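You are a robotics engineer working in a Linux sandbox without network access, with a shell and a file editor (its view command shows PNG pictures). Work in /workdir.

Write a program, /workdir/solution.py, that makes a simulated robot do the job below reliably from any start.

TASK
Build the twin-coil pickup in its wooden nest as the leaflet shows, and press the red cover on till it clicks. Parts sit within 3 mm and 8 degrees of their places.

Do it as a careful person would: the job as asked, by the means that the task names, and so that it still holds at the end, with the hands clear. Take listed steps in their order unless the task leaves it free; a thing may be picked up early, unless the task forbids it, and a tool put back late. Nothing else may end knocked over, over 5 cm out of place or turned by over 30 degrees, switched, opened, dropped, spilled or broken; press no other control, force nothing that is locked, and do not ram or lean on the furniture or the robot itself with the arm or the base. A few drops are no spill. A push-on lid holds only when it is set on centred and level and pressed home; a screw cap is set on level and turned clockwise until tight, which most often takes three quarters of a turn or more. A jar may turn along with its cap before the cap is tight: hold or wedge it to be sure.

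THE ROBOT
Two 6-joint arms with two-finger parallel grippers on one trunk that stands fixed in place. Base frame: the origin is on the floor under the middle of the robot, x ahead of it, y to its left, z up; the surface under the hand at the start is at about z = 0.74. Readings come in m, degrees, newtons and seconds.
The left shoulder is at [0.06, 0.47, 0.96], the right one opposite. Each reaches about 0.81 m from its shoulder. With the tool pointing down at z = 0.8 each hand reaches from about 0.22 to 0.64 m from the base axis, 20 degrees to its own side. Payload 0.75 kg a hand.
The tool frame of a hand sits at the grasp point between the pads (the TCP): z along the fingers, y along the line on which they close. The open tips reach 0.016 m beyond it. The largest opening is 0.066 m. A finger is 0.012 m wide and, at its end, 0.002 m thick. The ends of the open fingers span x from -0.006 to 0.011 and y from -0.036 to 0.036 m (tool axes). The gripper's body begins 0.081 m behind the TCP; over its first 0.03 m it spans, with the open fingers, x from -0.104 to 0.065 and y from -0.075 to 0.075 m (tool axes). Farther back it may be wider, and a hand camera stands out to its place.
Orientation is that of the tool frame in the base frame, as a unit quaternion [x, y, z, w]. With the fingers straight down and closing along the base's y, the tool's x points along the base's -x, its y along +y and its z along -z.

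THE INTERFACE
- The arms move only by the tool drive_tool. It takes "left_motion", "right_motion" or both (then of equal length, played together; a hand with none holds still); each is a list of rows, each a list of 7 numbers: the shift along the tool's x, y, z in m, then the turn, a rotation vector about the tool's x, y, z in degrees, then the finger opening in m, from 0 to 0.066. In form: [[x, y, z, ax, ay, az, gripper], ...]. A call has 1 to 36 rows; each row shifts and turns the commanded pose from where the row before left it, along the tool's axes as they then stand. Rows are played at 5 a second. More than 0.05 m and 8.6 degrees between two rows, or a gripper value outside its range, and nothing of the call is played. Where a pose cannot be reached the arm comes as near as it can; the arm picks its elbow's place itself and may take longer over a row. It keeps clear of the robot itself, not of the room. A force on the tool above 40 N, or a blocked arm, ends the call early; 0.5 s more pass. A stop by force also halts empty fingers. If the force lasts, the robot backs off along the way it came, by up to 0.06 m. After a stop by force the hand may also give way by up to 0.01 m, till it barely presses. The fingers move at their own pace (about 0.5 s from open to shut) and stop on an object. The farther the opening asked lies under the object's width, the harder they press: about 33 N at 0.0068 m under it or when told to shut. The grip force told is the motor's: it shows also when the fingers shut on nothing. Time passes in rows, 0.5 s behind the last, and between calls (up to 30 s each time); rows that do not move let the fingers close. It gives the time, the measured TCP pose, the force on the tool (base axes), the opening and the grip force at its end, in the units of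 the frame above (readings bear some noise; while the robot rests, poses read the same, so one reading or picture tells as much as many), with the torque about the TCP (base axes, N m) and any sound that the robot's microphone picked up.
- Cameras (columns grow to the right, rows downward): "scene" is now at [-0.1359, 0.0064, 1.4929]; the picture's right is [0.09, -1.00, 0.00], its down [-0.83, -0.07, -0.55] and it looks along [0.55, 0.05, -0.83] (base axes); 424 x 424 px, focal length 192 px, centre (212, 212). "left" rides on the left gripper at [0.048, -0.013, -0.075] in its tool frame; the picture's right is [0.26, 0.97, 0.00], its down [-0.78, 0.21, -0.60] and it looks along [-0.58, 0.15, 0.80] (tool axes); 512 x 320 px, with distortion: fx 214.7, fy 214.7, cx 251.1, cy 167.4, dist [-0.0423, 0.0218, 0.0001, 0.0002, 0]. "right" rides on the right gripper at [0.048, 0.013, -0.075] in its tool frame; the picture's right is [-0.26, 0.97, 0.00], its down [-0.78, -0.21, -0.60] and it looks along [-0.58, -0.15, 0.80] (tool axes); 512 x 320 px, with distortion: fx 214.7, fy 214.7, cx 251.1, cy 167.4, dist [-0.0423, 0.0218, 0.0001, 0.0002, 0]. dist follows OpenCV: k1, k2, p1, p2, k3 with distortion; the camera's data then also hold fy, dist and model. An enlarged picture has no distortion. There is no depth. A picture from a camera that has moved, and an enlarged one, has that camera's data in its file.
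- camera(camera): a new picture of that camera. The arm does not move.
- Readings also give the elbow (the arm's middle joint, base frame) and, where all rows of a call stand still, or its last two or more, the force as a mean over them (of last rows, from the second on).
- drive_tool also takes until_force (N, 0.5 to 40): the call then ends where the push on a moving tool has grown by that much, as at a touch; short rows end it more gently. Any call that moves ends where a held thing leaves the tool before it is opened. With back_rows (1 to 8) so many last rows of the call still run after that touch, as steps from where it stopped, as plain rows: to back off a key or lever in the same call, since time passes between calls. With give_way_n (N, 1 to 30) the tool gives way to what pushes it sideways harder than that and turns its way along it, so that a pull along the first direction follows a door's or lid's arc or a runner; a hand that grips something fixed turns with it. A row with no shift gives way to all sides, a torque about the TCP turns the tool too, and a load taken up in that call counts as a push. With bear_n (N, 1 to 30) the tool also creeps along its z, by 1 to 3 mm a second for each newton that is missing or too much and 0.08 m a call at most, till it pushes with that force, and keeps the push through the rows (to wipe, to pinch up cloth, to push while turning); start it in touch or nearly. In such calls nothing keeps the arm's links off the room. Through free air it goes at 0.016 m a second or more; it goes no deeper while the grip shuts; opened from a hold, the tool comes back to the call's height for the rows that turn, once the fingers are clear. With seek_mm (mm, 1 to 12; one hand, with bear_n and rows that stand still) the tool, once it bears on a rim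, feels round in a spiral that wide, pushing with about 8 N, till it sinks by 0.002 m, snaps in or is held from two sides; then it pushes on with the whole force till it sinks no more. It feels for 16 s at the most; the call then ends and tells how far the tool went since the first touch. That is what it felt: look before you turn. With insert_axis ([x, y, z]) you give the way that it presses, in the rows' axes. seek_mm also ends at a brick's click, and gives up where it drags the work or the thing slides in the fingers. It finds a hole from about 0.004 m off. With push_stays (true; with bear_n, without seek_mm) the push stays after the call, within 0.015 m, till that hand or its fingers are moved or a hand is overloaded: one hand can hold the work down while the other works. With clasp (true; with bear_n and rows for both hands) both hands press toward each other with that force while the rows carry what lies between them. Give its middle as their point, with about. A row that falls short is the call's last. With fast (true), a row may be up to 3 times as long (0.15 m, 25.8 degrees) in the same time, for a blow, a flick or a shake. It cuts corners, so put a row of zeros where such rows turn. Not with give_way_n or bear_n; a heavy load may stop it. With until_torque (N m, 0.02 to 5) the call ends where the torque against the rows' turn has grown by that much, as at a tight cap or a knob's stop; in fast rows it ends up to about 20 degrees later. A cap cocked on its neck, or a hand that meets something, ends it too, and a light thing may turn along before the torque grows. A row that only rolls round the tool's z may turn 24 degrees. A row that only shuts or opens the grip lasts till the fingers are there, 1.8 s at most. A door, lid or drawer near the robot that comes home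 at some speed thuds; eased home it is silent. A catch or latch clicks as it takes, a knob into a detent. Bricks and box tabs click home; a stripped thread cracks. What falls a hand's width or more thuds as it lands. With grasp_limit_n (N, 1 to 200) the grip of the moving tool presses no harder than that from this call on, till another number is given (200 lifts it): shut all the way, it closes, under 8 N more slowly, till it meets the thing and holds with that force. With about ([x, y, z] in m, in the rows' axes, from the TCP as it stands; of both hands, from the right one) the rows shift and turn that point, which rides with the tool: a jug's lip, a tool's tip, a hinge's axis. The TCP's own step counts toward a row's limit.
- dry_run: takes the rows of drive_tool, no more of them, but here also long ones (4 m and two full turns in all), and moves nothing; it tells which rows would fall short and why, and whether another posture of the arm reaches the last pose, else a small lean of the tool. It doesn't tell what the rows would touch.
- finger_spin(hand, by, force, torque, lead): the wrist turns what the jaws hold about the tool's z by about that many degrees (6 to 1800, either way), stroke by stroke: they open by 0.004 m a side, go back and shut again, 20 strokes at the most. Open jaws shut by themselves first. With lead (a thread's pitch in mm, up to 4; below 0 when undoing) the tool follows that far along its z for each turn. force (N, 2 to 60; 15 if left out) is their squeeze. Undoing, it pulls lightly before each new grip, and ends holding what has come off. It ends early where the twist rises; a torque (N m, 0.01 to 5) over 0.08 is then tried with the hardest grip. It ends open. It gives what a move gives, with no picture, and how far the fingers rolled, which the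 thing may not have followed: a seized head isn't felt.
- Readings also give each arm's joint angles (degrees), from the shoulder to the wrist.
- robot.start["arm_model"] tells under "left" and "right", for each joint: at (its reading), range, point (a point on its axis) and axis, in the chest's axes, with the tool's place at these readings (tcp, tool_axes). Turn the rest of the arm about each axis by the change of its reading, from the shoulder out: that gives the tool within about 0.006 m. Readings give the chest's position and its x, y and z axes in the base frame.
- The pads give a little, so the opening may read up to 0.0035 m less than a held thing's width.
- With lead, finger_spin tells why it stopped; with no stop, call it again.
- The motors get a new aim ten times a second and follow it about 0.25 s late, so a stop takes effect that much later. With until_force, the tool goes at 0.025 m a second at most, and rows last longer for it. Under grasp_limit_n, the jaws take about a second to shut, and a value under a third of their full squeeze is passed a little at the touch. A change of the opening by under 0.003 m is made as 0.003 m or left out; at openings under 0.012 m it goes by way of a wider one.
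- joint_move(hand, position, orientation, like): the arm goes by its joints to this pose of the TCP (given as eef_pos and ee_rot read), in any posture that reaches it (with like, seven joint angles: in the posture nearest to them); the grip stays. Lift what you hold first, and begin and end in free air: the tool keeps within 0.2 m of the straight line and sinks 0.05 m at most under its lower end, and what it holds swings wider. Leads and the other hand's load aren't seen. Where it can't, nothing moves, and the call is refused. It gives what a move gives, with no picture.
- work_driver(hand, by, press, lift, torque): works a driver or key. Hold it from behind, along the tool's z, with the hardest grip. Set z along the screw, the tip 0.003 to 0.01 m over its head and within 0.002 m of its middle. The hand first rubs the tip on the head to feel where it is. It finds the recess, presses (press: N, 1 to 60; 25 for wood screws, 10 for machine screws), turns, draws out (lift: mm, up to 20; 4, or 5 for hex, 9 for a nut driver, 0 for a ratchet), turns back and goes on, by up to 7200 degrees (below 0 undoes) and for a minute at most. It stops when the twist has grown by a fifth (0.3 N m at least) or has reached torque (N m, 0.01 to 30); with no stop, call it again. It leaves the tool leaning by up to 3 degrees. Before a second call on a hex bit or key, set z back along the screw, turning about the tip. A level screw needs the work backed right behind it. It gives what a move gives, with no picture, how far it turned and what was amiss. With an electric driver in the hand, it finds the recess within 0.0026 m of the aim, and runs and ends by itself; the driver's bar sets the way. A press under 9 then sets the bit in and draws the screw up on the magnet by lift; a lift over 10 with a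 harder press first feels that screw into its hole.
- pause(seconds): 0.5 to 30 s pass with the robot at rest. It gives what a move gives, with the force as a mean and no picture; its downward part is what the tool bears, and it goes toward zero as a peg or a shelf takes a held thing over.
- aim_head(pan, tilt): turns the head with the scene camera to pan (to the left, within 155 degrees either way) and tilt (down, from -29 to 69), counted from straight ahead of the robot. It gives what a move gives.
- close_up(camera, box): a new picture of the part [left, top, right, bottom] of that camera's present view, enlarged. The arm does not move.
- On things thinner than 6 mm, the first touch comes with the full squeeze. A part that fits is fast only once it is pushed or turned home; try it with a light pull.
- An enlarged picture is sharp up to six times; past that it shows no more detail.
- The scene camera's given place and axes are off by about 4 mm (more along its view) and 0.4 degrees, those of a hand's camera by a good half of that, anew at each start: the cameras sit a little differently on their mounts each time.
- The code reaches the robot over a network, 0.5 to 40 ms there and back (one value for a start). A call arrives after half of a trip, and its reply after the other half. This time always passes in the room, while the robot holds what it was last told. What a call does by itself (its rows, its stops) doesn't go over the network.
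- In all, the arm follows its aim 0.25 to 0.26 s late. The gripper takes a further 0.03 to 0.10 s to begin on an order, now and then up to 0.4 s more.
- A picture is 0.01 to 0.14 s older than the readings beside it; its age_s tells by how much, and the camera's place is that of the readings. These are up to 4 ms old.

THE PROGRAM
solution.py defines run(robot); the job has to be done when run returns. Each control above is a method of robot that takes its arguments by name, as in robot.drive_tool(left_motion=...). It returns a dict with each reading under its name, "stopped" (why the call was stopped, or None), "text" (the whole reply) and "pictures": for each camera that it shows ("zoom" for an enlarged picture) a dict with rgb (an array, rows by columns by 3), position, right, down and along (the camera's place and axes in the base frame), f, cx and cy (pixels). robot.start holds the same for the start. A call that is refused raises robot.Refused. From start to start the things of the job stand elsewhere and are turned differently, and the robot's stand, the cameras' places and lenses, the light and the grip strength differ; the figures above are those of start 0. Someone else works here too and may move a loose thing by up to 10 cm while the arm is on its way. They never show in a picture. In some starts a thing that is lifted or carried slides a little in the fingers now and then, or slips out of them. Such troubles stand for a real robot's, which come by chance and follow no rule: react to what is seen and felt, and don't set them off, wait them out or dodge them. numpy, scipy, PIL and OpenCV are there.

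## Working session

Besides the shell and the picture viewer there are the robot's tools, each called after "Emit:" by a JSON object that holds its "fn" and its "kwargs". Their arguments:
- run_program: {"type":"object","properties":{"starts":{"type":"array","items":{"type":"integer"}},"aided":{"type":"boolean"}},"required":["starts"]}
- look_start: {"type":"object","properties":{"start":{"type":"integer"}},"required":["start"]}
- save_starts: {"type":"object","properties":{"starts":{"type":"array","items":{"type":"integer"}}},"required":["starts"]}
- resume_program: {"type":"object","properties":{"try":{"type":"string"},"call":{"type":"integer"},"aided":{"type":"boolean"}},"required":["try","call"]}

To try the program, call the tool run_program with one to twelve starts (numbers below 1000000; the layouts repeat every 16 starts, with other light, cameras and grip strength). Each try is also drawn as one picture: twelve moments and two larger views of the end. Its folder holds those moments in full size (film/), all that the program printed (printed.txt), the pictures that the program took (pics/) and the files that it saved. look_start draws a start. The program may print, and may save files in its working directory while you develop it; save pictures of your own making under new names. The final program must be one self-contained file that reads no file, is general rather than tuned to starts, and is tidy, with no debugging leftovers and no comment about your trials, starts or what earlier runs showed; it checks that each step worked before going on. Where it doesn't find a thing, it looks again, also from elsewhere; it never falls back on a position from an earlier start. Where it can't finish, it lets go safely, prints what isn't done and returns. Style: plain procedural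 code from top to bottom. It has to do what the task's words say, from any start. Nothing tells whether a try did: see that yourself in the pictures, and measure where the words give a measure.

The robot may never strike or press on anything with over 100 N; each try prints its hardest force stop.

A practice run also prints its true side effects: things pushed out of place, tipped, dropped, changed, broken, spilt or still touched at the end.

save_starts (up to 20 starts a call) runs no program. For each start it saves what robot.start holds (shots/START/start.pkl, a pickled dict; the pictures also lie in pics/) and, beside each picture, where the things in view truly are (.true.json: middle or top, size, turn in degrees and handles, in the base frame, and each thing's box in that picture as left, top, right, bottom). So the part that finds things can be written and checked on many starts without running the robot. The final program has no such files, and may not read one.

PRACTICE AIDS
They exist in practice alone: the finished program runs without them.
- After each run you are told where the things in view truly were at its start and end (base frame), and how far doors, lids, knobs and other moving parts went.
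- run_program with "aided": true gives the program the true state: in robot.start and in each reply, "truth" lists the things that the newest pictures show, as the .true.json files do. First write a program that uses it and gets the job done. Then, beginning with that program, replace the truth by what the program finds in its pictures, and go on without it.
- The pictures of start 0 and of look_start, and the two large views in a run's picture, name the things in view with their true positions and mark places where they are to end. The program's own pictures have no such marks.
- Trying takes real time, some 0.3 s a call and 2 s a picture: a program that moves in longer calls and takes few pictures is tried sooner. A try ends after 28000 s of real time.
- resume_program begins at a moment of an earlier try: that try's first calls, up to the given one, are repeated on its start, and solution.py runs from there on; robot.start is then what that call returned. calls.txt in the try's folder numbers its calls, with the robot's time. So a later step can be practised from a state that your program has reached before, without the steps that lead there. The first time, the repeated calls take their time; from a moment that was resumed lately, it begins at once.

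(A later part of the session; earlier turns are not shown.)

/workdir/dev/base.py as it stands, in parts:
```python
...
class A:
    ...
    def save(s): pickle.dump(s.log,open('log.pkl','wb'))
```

```bash
cd /workdir; ls runs/048_start1033 | head; grep -v "drive_tool$\|close_up$" runs/048_start1033/calls.txt | cut -c1-200; cat dev/replay.py | head -50; python3 - <<'EOF'
import glob
from PIL import Image
for d in sorted(glob.glob('/workdir/runs/04[78]_*')):
    fs=sorted(glob.glob(d+'/pics/*_zoom.png'))
    sc=[int(f.split('/')[-1].split('_')[0]) for f in fs if Image.open(f).size==(424,424)]
    print(d.split('/')[-1],len(fs),sc)
EOF
```

```text
calls.txt
film
film.png
pics
printed.txt
solution.py
3 8.2 s aim_head
4 8.2 s camera
exec(open('/workdir/dev/off.py').read())
import os
D='/workdir/runs/035_start1009/pics/'
class R:
    Refused=KeyError
    start=pickle.load(open('/workdir/shots/1009/start.pkl','rb'))
    queue=sorted(f[:-4] for f in glob.glob(D+'*.png') if not os.path.basename(f).startswith('000'))
    def aim_head(**k): pass
    def camera(**k): return {'pictures':{'scene':loadpic(R.queue.pop(0))},'text':''}
    def close_up(**k): return {'pictures':{'zoom':loadpic(R.queue.pop(0))},'text':''}
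def drive(arm,c): arm['width']=arm['opening'];arm['joints']=c[-1];return True
job={"robot":R,"arms":{h:new_arm(R,h) for h in SIDE},"things":[],"mirages":[],"built":[]}
find_kit(job);survey(job)
for h in SIDE: calibrate(job,job['arms'][h],0.215)
N=job['nest'];arm=job['arms']['right'];out=[]
def trace(tag,view,group,pose,share=0,screens=(),**extra):
    if tag.startswith('after'):
        os.makedirs(D+'../dbg',exist_ok=True);out.append(0)
        v={k:x for k,x in view.items() if k not in ("colour","maps","tint","clear","rgb")};v["png"]=cv2.imencode(".png",view["rgb"].astype(np.uint8))[1]
        names=lambda G:[(next((k for k in SHAPES if SHAPES[k] is f),f),a) for f,a in G]
        pickle.dump(dict(view=v,group=names(group),pose=pose,share=share,screens=names(screens),truth=None,**extra),open(D+f'../dbg/{len(out):03d}_{cur[(len(out)-1)%2]}_{tag}.pkl','wb'))
for kind,k,cur in [('base',0,(90,92)),('magnet',1,(117,119)),('magnet',0,(141,143)),('coil',1,(167,169)),('coil',0,(200,203))]:
    R.queue=[D+f'{c:03d}_zoom' for c in cur];seat=N@SEATS[kind][k]
    p=check_seat(job,job['arms']['left' if kind=='base' else 'right'],kind,seat);print('=>',kind,proudness(kind,p,seat),tw(inverse(seat)@p));job['built'].append(dict(kind=kind,pose=seat))
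job['things']=[t for t in job['things'] if t['kind'] in('pole','cover') and np.linalg.norm(middle(t)[:2]-[.622,.061])>.01]
os.makedirs(D+'../ck',exist_ok=True)
pickle.dump(dict(job,robot=None,arms={h:dict(a,robot=None) for h,a in job['arms'].items()},start=R.start),open(D+'../ck/197.pkl','wb'));print(len(job['things']))
047_start1024 89 [6, 7, 8, 9, 11, 461, 462, 464, 465]
047_start1025 88 [6, 7, 8, 9, 11, 357, 358, 359, 360]
047_start1026 88 [6, 7, 8, 9, 11, 163, 164, 165, 166]
047_start1027 85 [6, 7, 8, 9, 11]
047_start1028 84 [6, 7, 8, 9, 11]
047_start1029 82 [6, 7, 8, 9, 11]
047_start1030 90 [6, 7, 8, 9, 11, 494, 495, 496, 497]
047_start1031 83 [6, 7, 8, 9, 11]
048_start1032 86 [6, 7, 8, 9, 11, 162, 163, 164, 165]
048_start1033 89 [6, 7, 8, 9, 11, 414, 415, 416, 417]
048_start1034 97 [6, 7, 8, 9, 11, 177, 178, 179, 180, 244, 245, 246, 248]
048_start1035 83 [6, 7, 8, 9, 11]
048_start1036 81 [6, 7, 8, 9, 11]
048_start1037 82 [6, 7, 8, 9, 11]
048_start1038 86 [6, 7, 8, 9, 11]
048_start1039 81 [6, 7, 8, 9, 11]
```

View /workdir/runs/048_start1033/film.png

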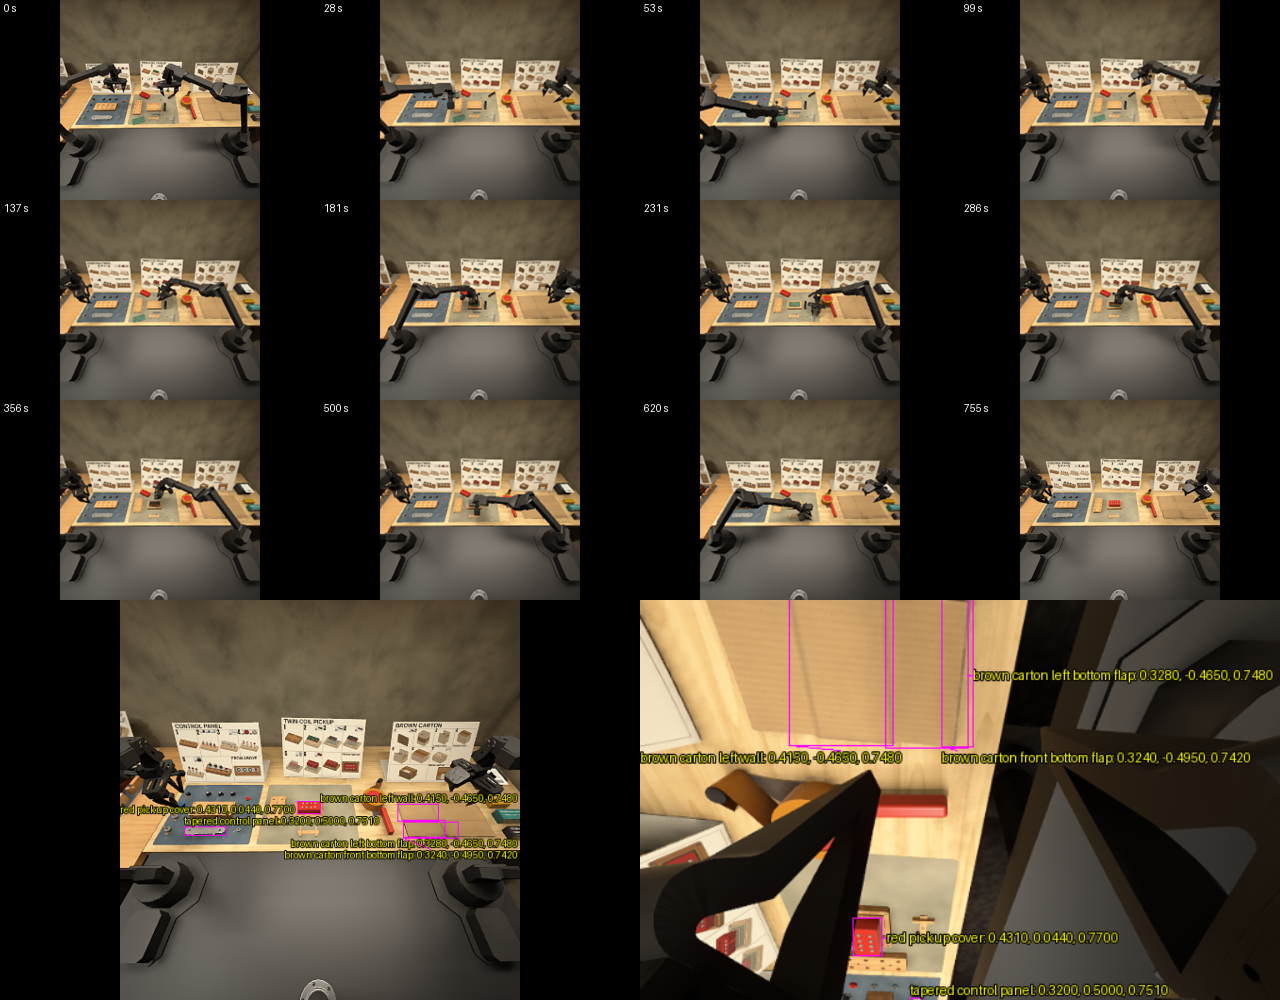

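```bash
cd /workdir && python3 - <<'EOF'
import glob
from PIL import Image, ImageDraw
ev=[('047_start1024',461),('047_start1025',357),('047_start1026',163),('047_start1030',494),('048_start1032',162),('048_start1033',414),('048_start1034',177),('048_start1034',244)]
for part in (0,1):
    W=Image.new('RGB',(3*352+4*220,220*4))
    for r,(d,k) in enumerate(ev[4*part:4*part+4]):
        fs=sorted(glob.glob(f'/workdir/runs/{d}/pics/*_zoom.png'));ns=[int(f.split('/')[-1].split('_')[0]) for f in fs];i=ns.index(k);x=0
        for j in range(i-3,i+4):
            m=Image.open(fs[j]).convert('RGB');m=m.resize((int(m.width*220/m.height),220));ImageDraw.Draw(m).text((3,3),f'{d[-4:]}:{ns[j]}',fill=(255,255,0));W.paste(m,(x,220*r));x+=m.width
    W.save(f'/tmp/ev{part}.png')
EOF
```

```text
(no output)
```

View /tmp/ev0.png

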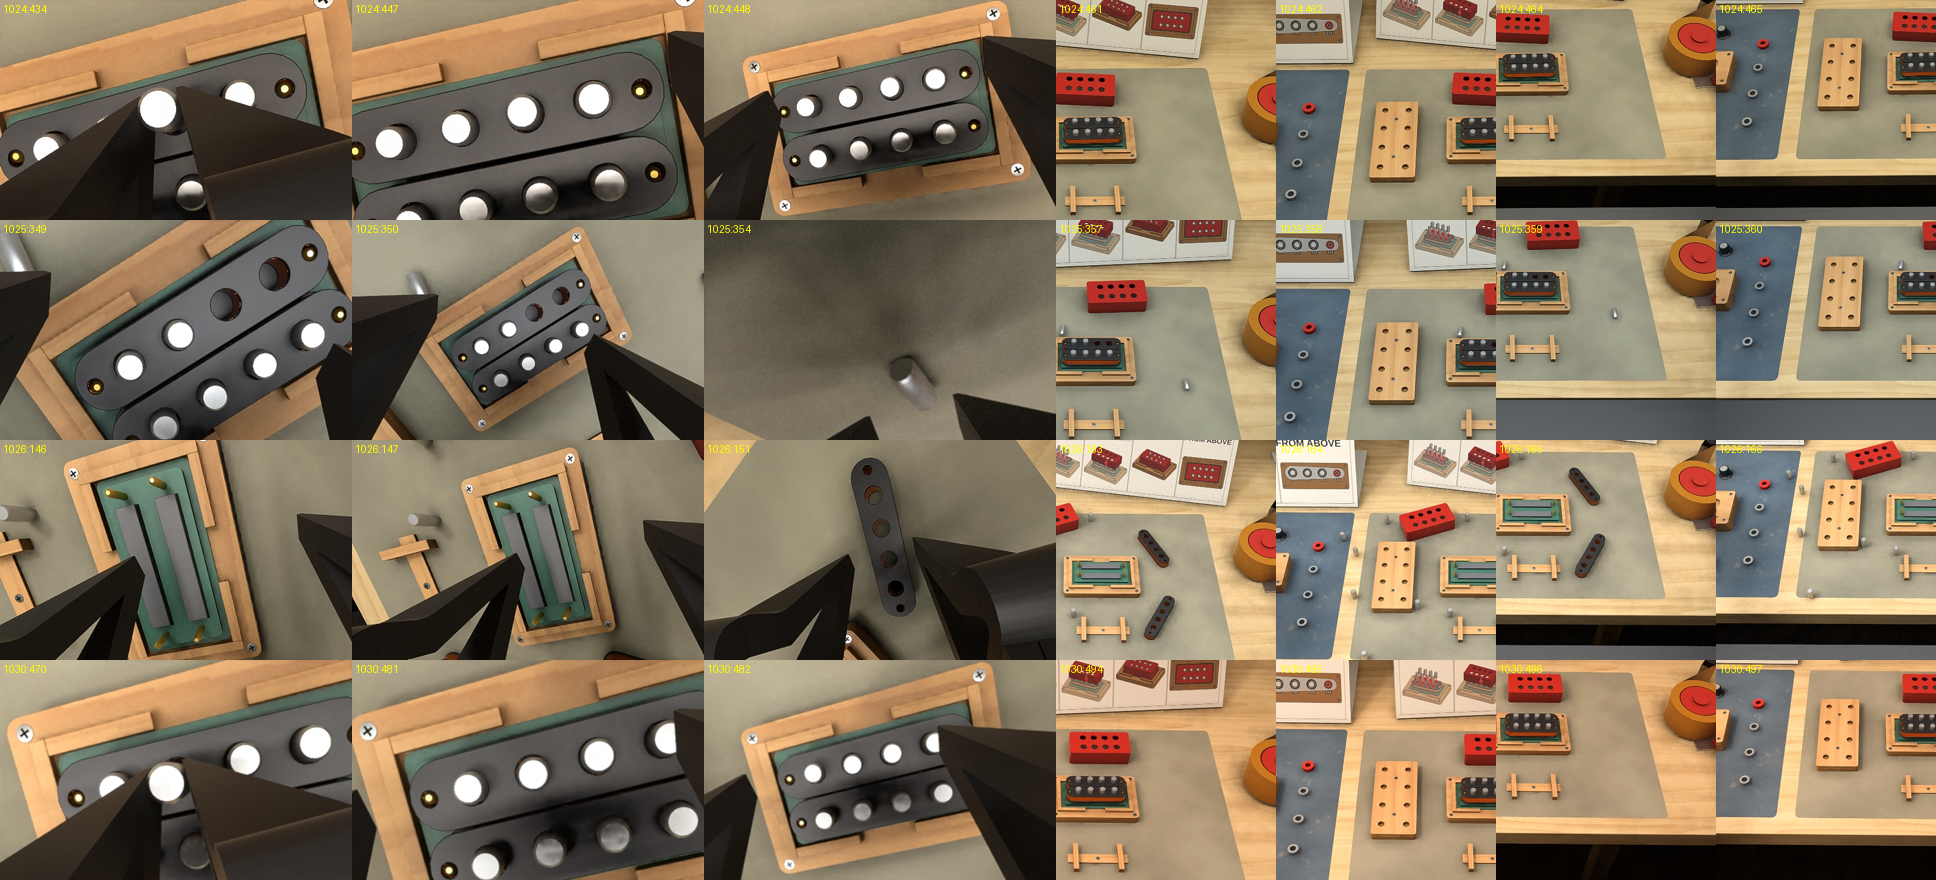

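View /tmp/ev1.png

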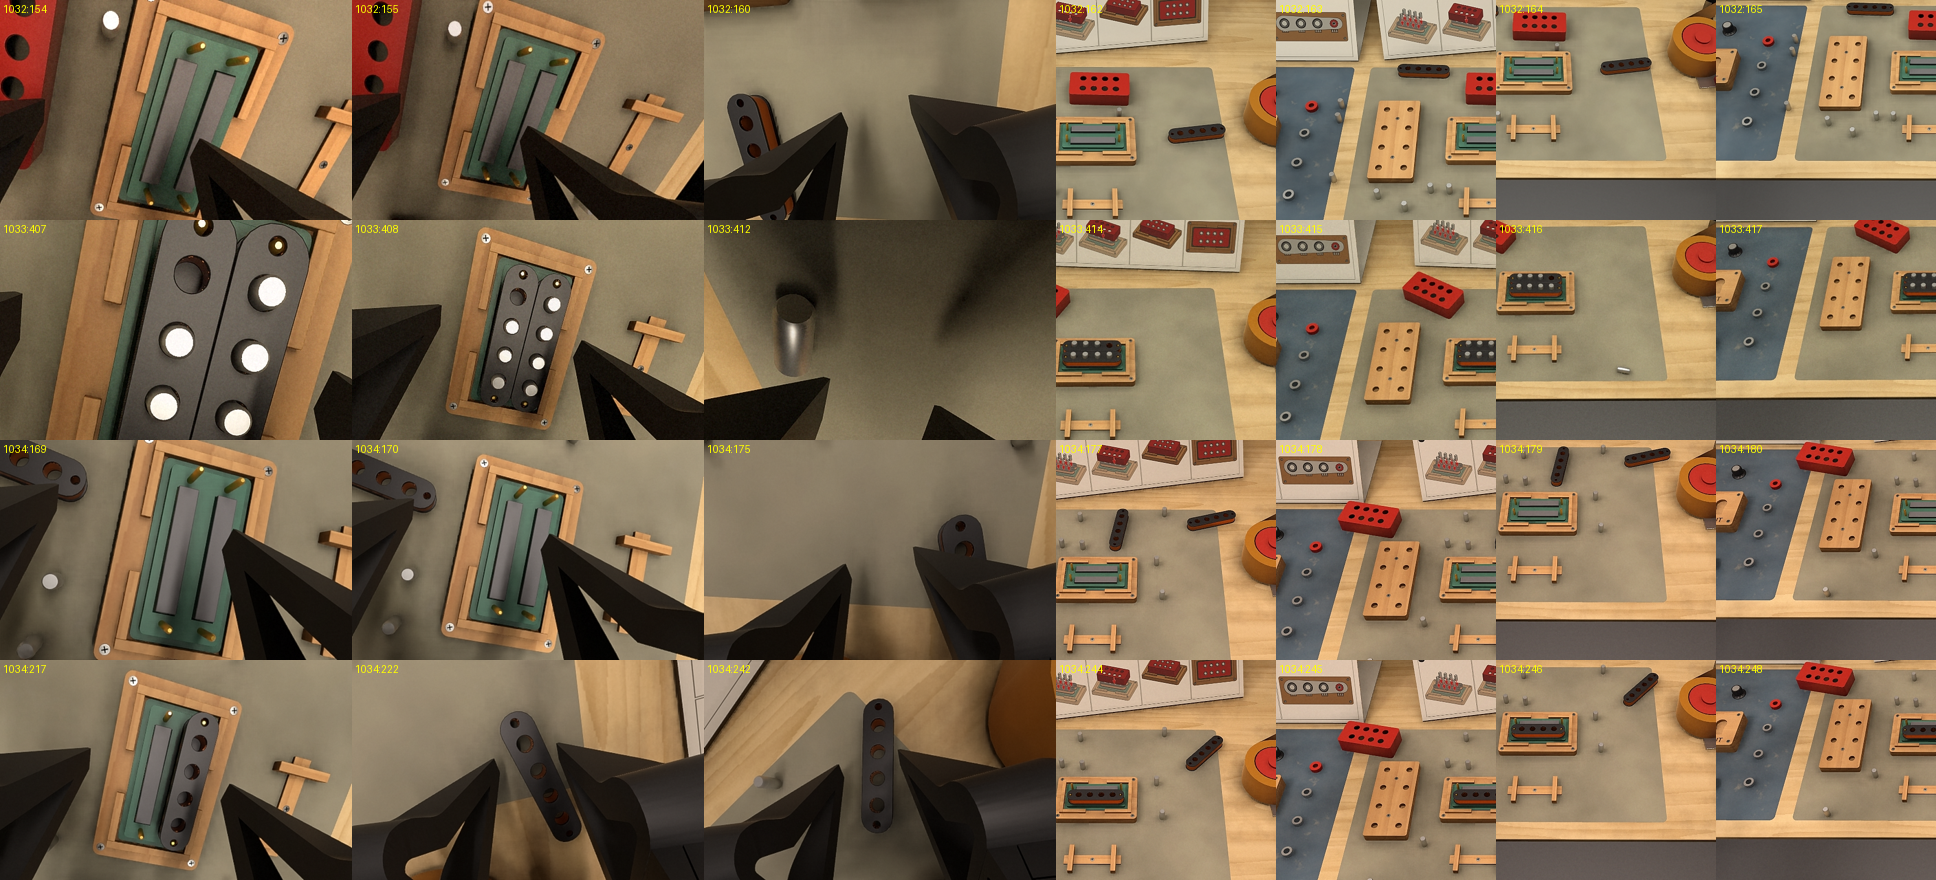

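```bash
cd /workdir; python3 - <<'EOF'
L=[l.split() for l in open('/workdir/runs/048_start1033/calls.txt')]
t=0;row=[];s=1
for n,tt,_,k in L:
    d=float(tt)-t;t=float(tt)
    if k=='close_up':
        if len(row)>2: print(s,'-',n,' '.join(row))
        row=[];s=int(n)+1
    else: row.append(f'{d:.1f}')
EOF
```

```text
1 - 5 3.5 3.7 1.0 0.0
20 - 23 7.7 7.7 2.7
28 - 31 7.1 7.8 6.1
45 - 48 7.9 7.8 3.5
49 - 57 1.0 0.9 0.9 1.0 0.9 0.9 0.9 6.9
58 - 66 1.0 0.9 1.0 0.9 0.9 1.2 1.3 1.3
71 - 78 0.9 1.0 0.9 0.9 0.9 0.9 3.5
79 - 88 1.0 1.0 0.9 0.9 0.9 0.9 0.9 1.3 1.3
91 - 94 4.2 7.8 2.3
95 - 105 1.0 0.9 0.9 0.9 0.9 0.9 0.9 1.0 0.9 5.3
106 - 119 1.0 0.9 0.9 0.9 1.0 0.9 0.9 0.9 0.9 0.9 0.9 1.3 1.4
126 - 134 1.0 0.9 0.9 1.0 0.9 0.9 7.7 2.0
135 - 147 1.0 0.9 0.9 1.0 0.9 0.9 0.9 0.9 0.9 0.9 1.3 1.3
153 - 171 1.0 0.9 0.9 0.9 0.9 0.9 1.0 0.9 0.9 5.3 0.9 0.9 0.9 0.9 1.0 0.9 1.3 3.2
172 - 179 1.0 0.9 0.9 0.9 0.9 0.9 4.6
180 - 186 1.0 0.9 0.9 0.9 0.9 2.3
187 - 197 1.0 0.9 1.0 0.9 0.9 0.9 0.9 0.9 1.3 1.3
204 - 212 1.0 0.9 0.9 0.9 0.9 0.9 0.9 5.2
213 - 222 1.0 0.9 0.9 0.9 0.9 0.9 0.9 1.3 1.1
226 - 232 1.0 0.9 0.9 1.0 0.9 4.7
233 - 242 1.0 0.9 0.9 0.9 0.9 1.0 0.9 1.3 1.1
246 - 254 0.9 1.0 0.9 0.9 0.9 0.9 0.9 5.5
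255 - 264 1.0 0.9 1.0 1.0 0.9 0.9 1.2 1.3 1.1
268 - 275 1.0 0.9 0.9 0.9 1.0 0.9 4.7
276 - 285 1.0 0.9 0.9 0.9 0.9 0.9 1.0 1.3 1.1
287 - 290 3.9 7.7 3.3
291 - 299 1.0 0.9 0.9 0.9 0.9 1.0 7.7 3.1
300 - 311 1.0 0.9 0.9 0.9 0.9 0.9 1.0 0.9 1.2 1.3 1.1
313 - 316 4.9 7.7 2.1
317 - 324 1.0 0.9 0.9 0.9 1.0 0.9 3.7
325 - 334 1.0 0.9 0.9 0.9 0.9 0.9 0.9 1.3 1.2
339 - 356 1.0 0.9 0.9 0.9 0.9 0.9 0.9 3.0 0.9 0.9 0.9 0.9 0.9 0.9 0.9 7.8 1.3
357 - 366 1.0 0.9 0.9 0.9 0.9 0.9 0.9 1.4 1.1
379 - 398 1.0 1.0 0.9 0.9 0.9 1.0 0.9 0.9 0.9 0.9 0.9 0.9 0.9 1.0 0.9 0.9 0.7 0.7 5.2
399 - 413 1.0 0.9 0.9 0.9 0.9 0.9 1.0 0.9 0.9 0.9 0.9 0.9 7.7 1.2
414 - 427 1.0 0.9 0.9 0.9 0.9 0.9 0.9 0.9 1.0 0.9 1.2 1.3 1.1
431 - 444 1.0 0.9 1.0 0.9 1.4 4.5 0.9 0.9 1.0 0.9 0.9 1.3 3.4
445 - 459 1.0 0.9 0.9 0.9 0.9 0.9 3.0 0.9 0.9 0.9 0.9 0.9 1.5 4.7
460 - 476 1.0 0.9 0.9 0.9 1.0 0.9 0.9 0.9 0.9 0.9 0.9 0.9 0.9 1.3 1.3 1.3
479 - 489 3.7 1.0 0.9 0.9 0.9 0.9 0.9 4.3 1.3 1.4
```

```bash
cd /workdir; cat > solution.py <<'EOF'
def run(robot):
    print(robot.start["stopped"], [l for l in robot.start["text"].split("\n") if "stop" in l or "force" in l or "eef" in l or "width" in l])
EOF
```

```text
(no output)
```

Emit:
{"fn": "resume_program", "kwargs": {"try": "048_start1033", "call": 395}}

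```text
start 1033: the program ran to its end; ended at 633 s after 0 calls; force stops 1, the hardest at 48 N; side effects: none; picture: runs/049_start1033/film.png
truly, at the start (base frame, m): green pickup base middle [0.291, 0.175, 0.752], turned -72.0 degrees; grey bar magnet middle [0.351, 0.022, 0.744], turned 89.0 degrees; wound coil middle [0.566, -0.131, 0.747], turned -51.0 degrees; grey bar magnet middle [0.294, -0.132, 0.744], turned -14.0 degrees; wound coil middle [0.428, -0.057, 0.747], turned -5.0 degrees; steel pole piece middle [0.294, -0.109, 0.745], turned 166.0 degrees; steel pole piece middle [0.545, 0.326, 0.75], turned -73.0 degrees; steel pole piece middle [0.307, -0.068, 0.75], turned 29.0 degrees; steel pole piece middle [0.374, 0.306, 0.75], turned 99.0 degrees; steel pole piece middle [0.465, 0.278, 0.75], turned -56.0 degrees; steel pole piece middle [0.55, 0.053, 0.75], turned 17.0 degrees; steel pole piece middle [0.33, 0.024, 0.75], turned -101.0 degrees; steel pole piece middle [0.523, -0.019, 0.75], turned -70.0 degrees; red pickup cover middle [0.577, 0.147, 0.754], turned -120.0 degrees; silver knurled nut middle [0.445, 0.355, 0.744], turned -90.0 degrees; silver knurled nut middle [0.385, 0.355, 0.744], turned -90.0 degrees
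truly, at the end (base frame, m): green pickup base middle [0.429, 0.045, 0.766], turned 90.0 degrees; wound coil middle [0.44, 0.045, 0.771], turned -90.0 degrees; wound coil middle [0.418, 0.045, 0.771], turned 90.0 degrees; steel pole piece middle [0.27, -0.104, 0.745], turned -14.0 degrees; steel pole piece middle [0.441, 0.073, 0.774], turned -77.0 degrees; steel pole piece middle [0.44, 0.036, 0.774], turned -42.0 degrees; steel pole piece middle [0.418, 0.074, 0.774], turned -51.0 degrees; steel pole piece middle [0.418, 0.035, 0.774], turned -14.0 degrees; red pickup cover middle [0.577, 0.147, 0.754], turned -120.0 degrees; brown carton left bottom flap middle [0.328, -0.465, 0.748], turned to 0.0 degrees (shut 90.0, open 0.0); red tape gun middle [0.439, -0.278, 0.769], turned 5.0 degrees; brown carton front bottom flap middle [0.324, -0.495, 0.742], turned to 0.0 degrees (shut 90.0, open 0.0); brown carton left wall middle [0.415, -0.465, 0.748], turned to 2.0 degrees (shut 90.0, open 0.0); brown carton back bottom flap middle [0.324, -0.655, 0.751], turned to 0.0 degrees (shut 90.0, open 0.0); brown carton left top flap middle [0.502, -0.465, 0.748], turned to 0.0 degrees (shut 90.0, open 0.0); brown carton back wall middle [0.415, -0.655, 0.751], turned to 178.0 degrees (shut 90.0, open 0.0)
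truly, parts that move: brown carton left bottom flap turns from 90 (shut) to 0 (open) degrees: 0 at the start, 0 to 0 on the way, 0 at the end; brown carton front bottom flap turns from 90 (shut) to 0 (open) degrees: 0 at the start, 0 to 0 on the way, 0 at the end; brown carton left wall turns from 90 (shut) to 0 (open) degrees: 2 at the start, 2 to 2 on the way, 2 at the end; brown carton back bottom flap turns from 90 (shut) to 0 (open) degrees: 0 at the start, 0 to 0 on the way, 0 at the end; brown carton left top flap turns from 90 (shut) to 0 (open) degrees: 0 at the start, 0 to 0 on the way, 0 at the end; brown carton back wall turns from 90 (shut) to 0 (open) degrees: 178 at the start, 178 to 178 on the way, 178 at the end
stopped in row 1 (left hand): the force on the tool passed its limit at 48 N (the readings are from after the stop); the commanded pose is now the measured one ['left_eef_pos: [0.2814, -0.0912, 0.7552]', 'left_force: [0.4, -2.4, -0.7]', 'left_mean force: [-5.84, 13.03, 14.02]', 'left_width: 0.0173', 'left_grip_force: 0.1', 'right_eef_pos: [0.2966, -0.4693, 1.0042]', 'right_force: [0.5, 0.7, 0.0]', 'right_mean force: [-0.12, -0.3, -0.01]', 'right_width: 0.0659', 'right_grip_force: 0.1', 'stops so far: 1, the hardest at 48 N', 'stopped in row 1 (left hand): the force on the tool passed its limit at 48 N (the readings are from after the stop); the commanded pose is now the measured one']
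```

```bash
cd /workdir && cp solution.py /tmp/probe.py && cp final_047.py solution.py
```

```text
(no output)
```

```bash
cd /workdir && cmp solution.py final_047.py && cmp solution.py runs/048_start1039/solution.py && cmp solution.py runs/047_start1024/solution.py && echo same && python3 dev/lint.py && grep -n -i "truth\|pickle\|open(\|debug\|trial\|start [0-9]" solution.py; grep -n "^import\|^from\|print(" solution.py
python3 - <<'EOF'
import glob
from PIL import Image, ImageDraw
W=Image.new('RGB',(4*384,4*240))
for i,d in enumerate(sorted(glob.glob('/workdir/runs/04[78]_*'))):
    m=Image.open(sorted(glob.glob(d+'/pics/*_zoom.png'))[-1]).convert('RGB').resize((384,240));ImageDraw.Draw(m).text((3,3),d[-4:],fill=(255,255,0));W.paste(m,(384*(i%4),240*(i//4)))
W.save('/tmp/m.png')
EOF
```

```text
same
unused top ['run']
UNDEFINED run {'error', 'refusal'}
[] []
6:from contextlib import suppress
7:from functools import lru_cache
9:import cv2
10:import numpy as np
11:from scipy import ndimage
12:from scipy.optimize import least_squares, linprog
13:from scipy.spatial.transform import Rotation
1702:        print(f"Not done, because {amiss}. Still to fit: {', '.join(left)}.")
1704:        print("The pickup is built and its cover is pressed home.")
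```

View /tmp/m.png

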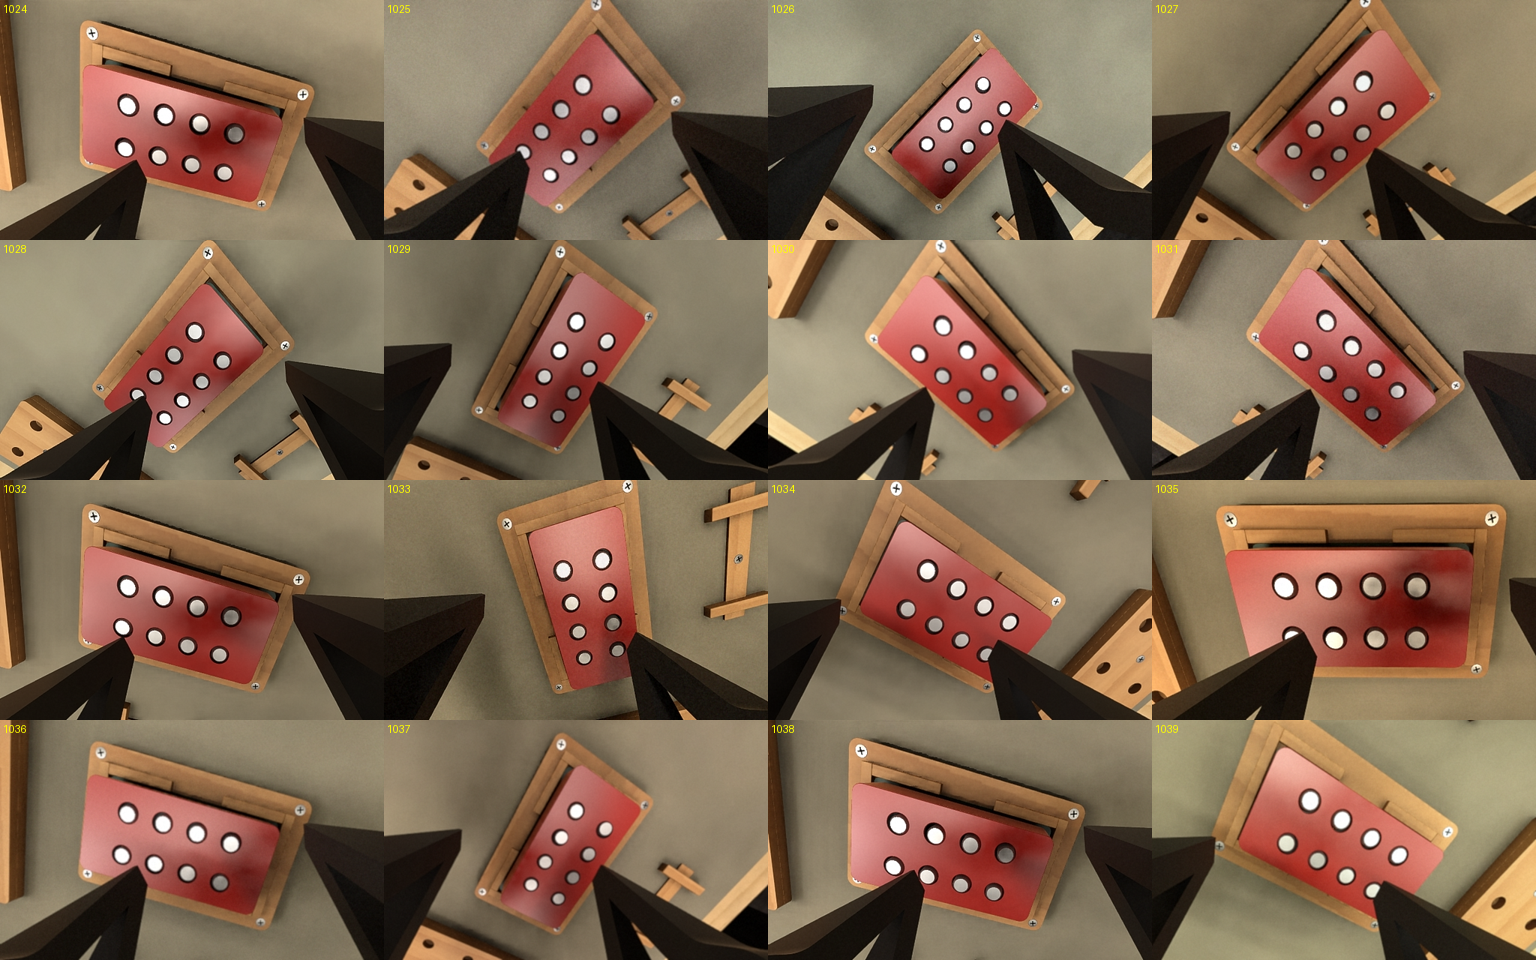

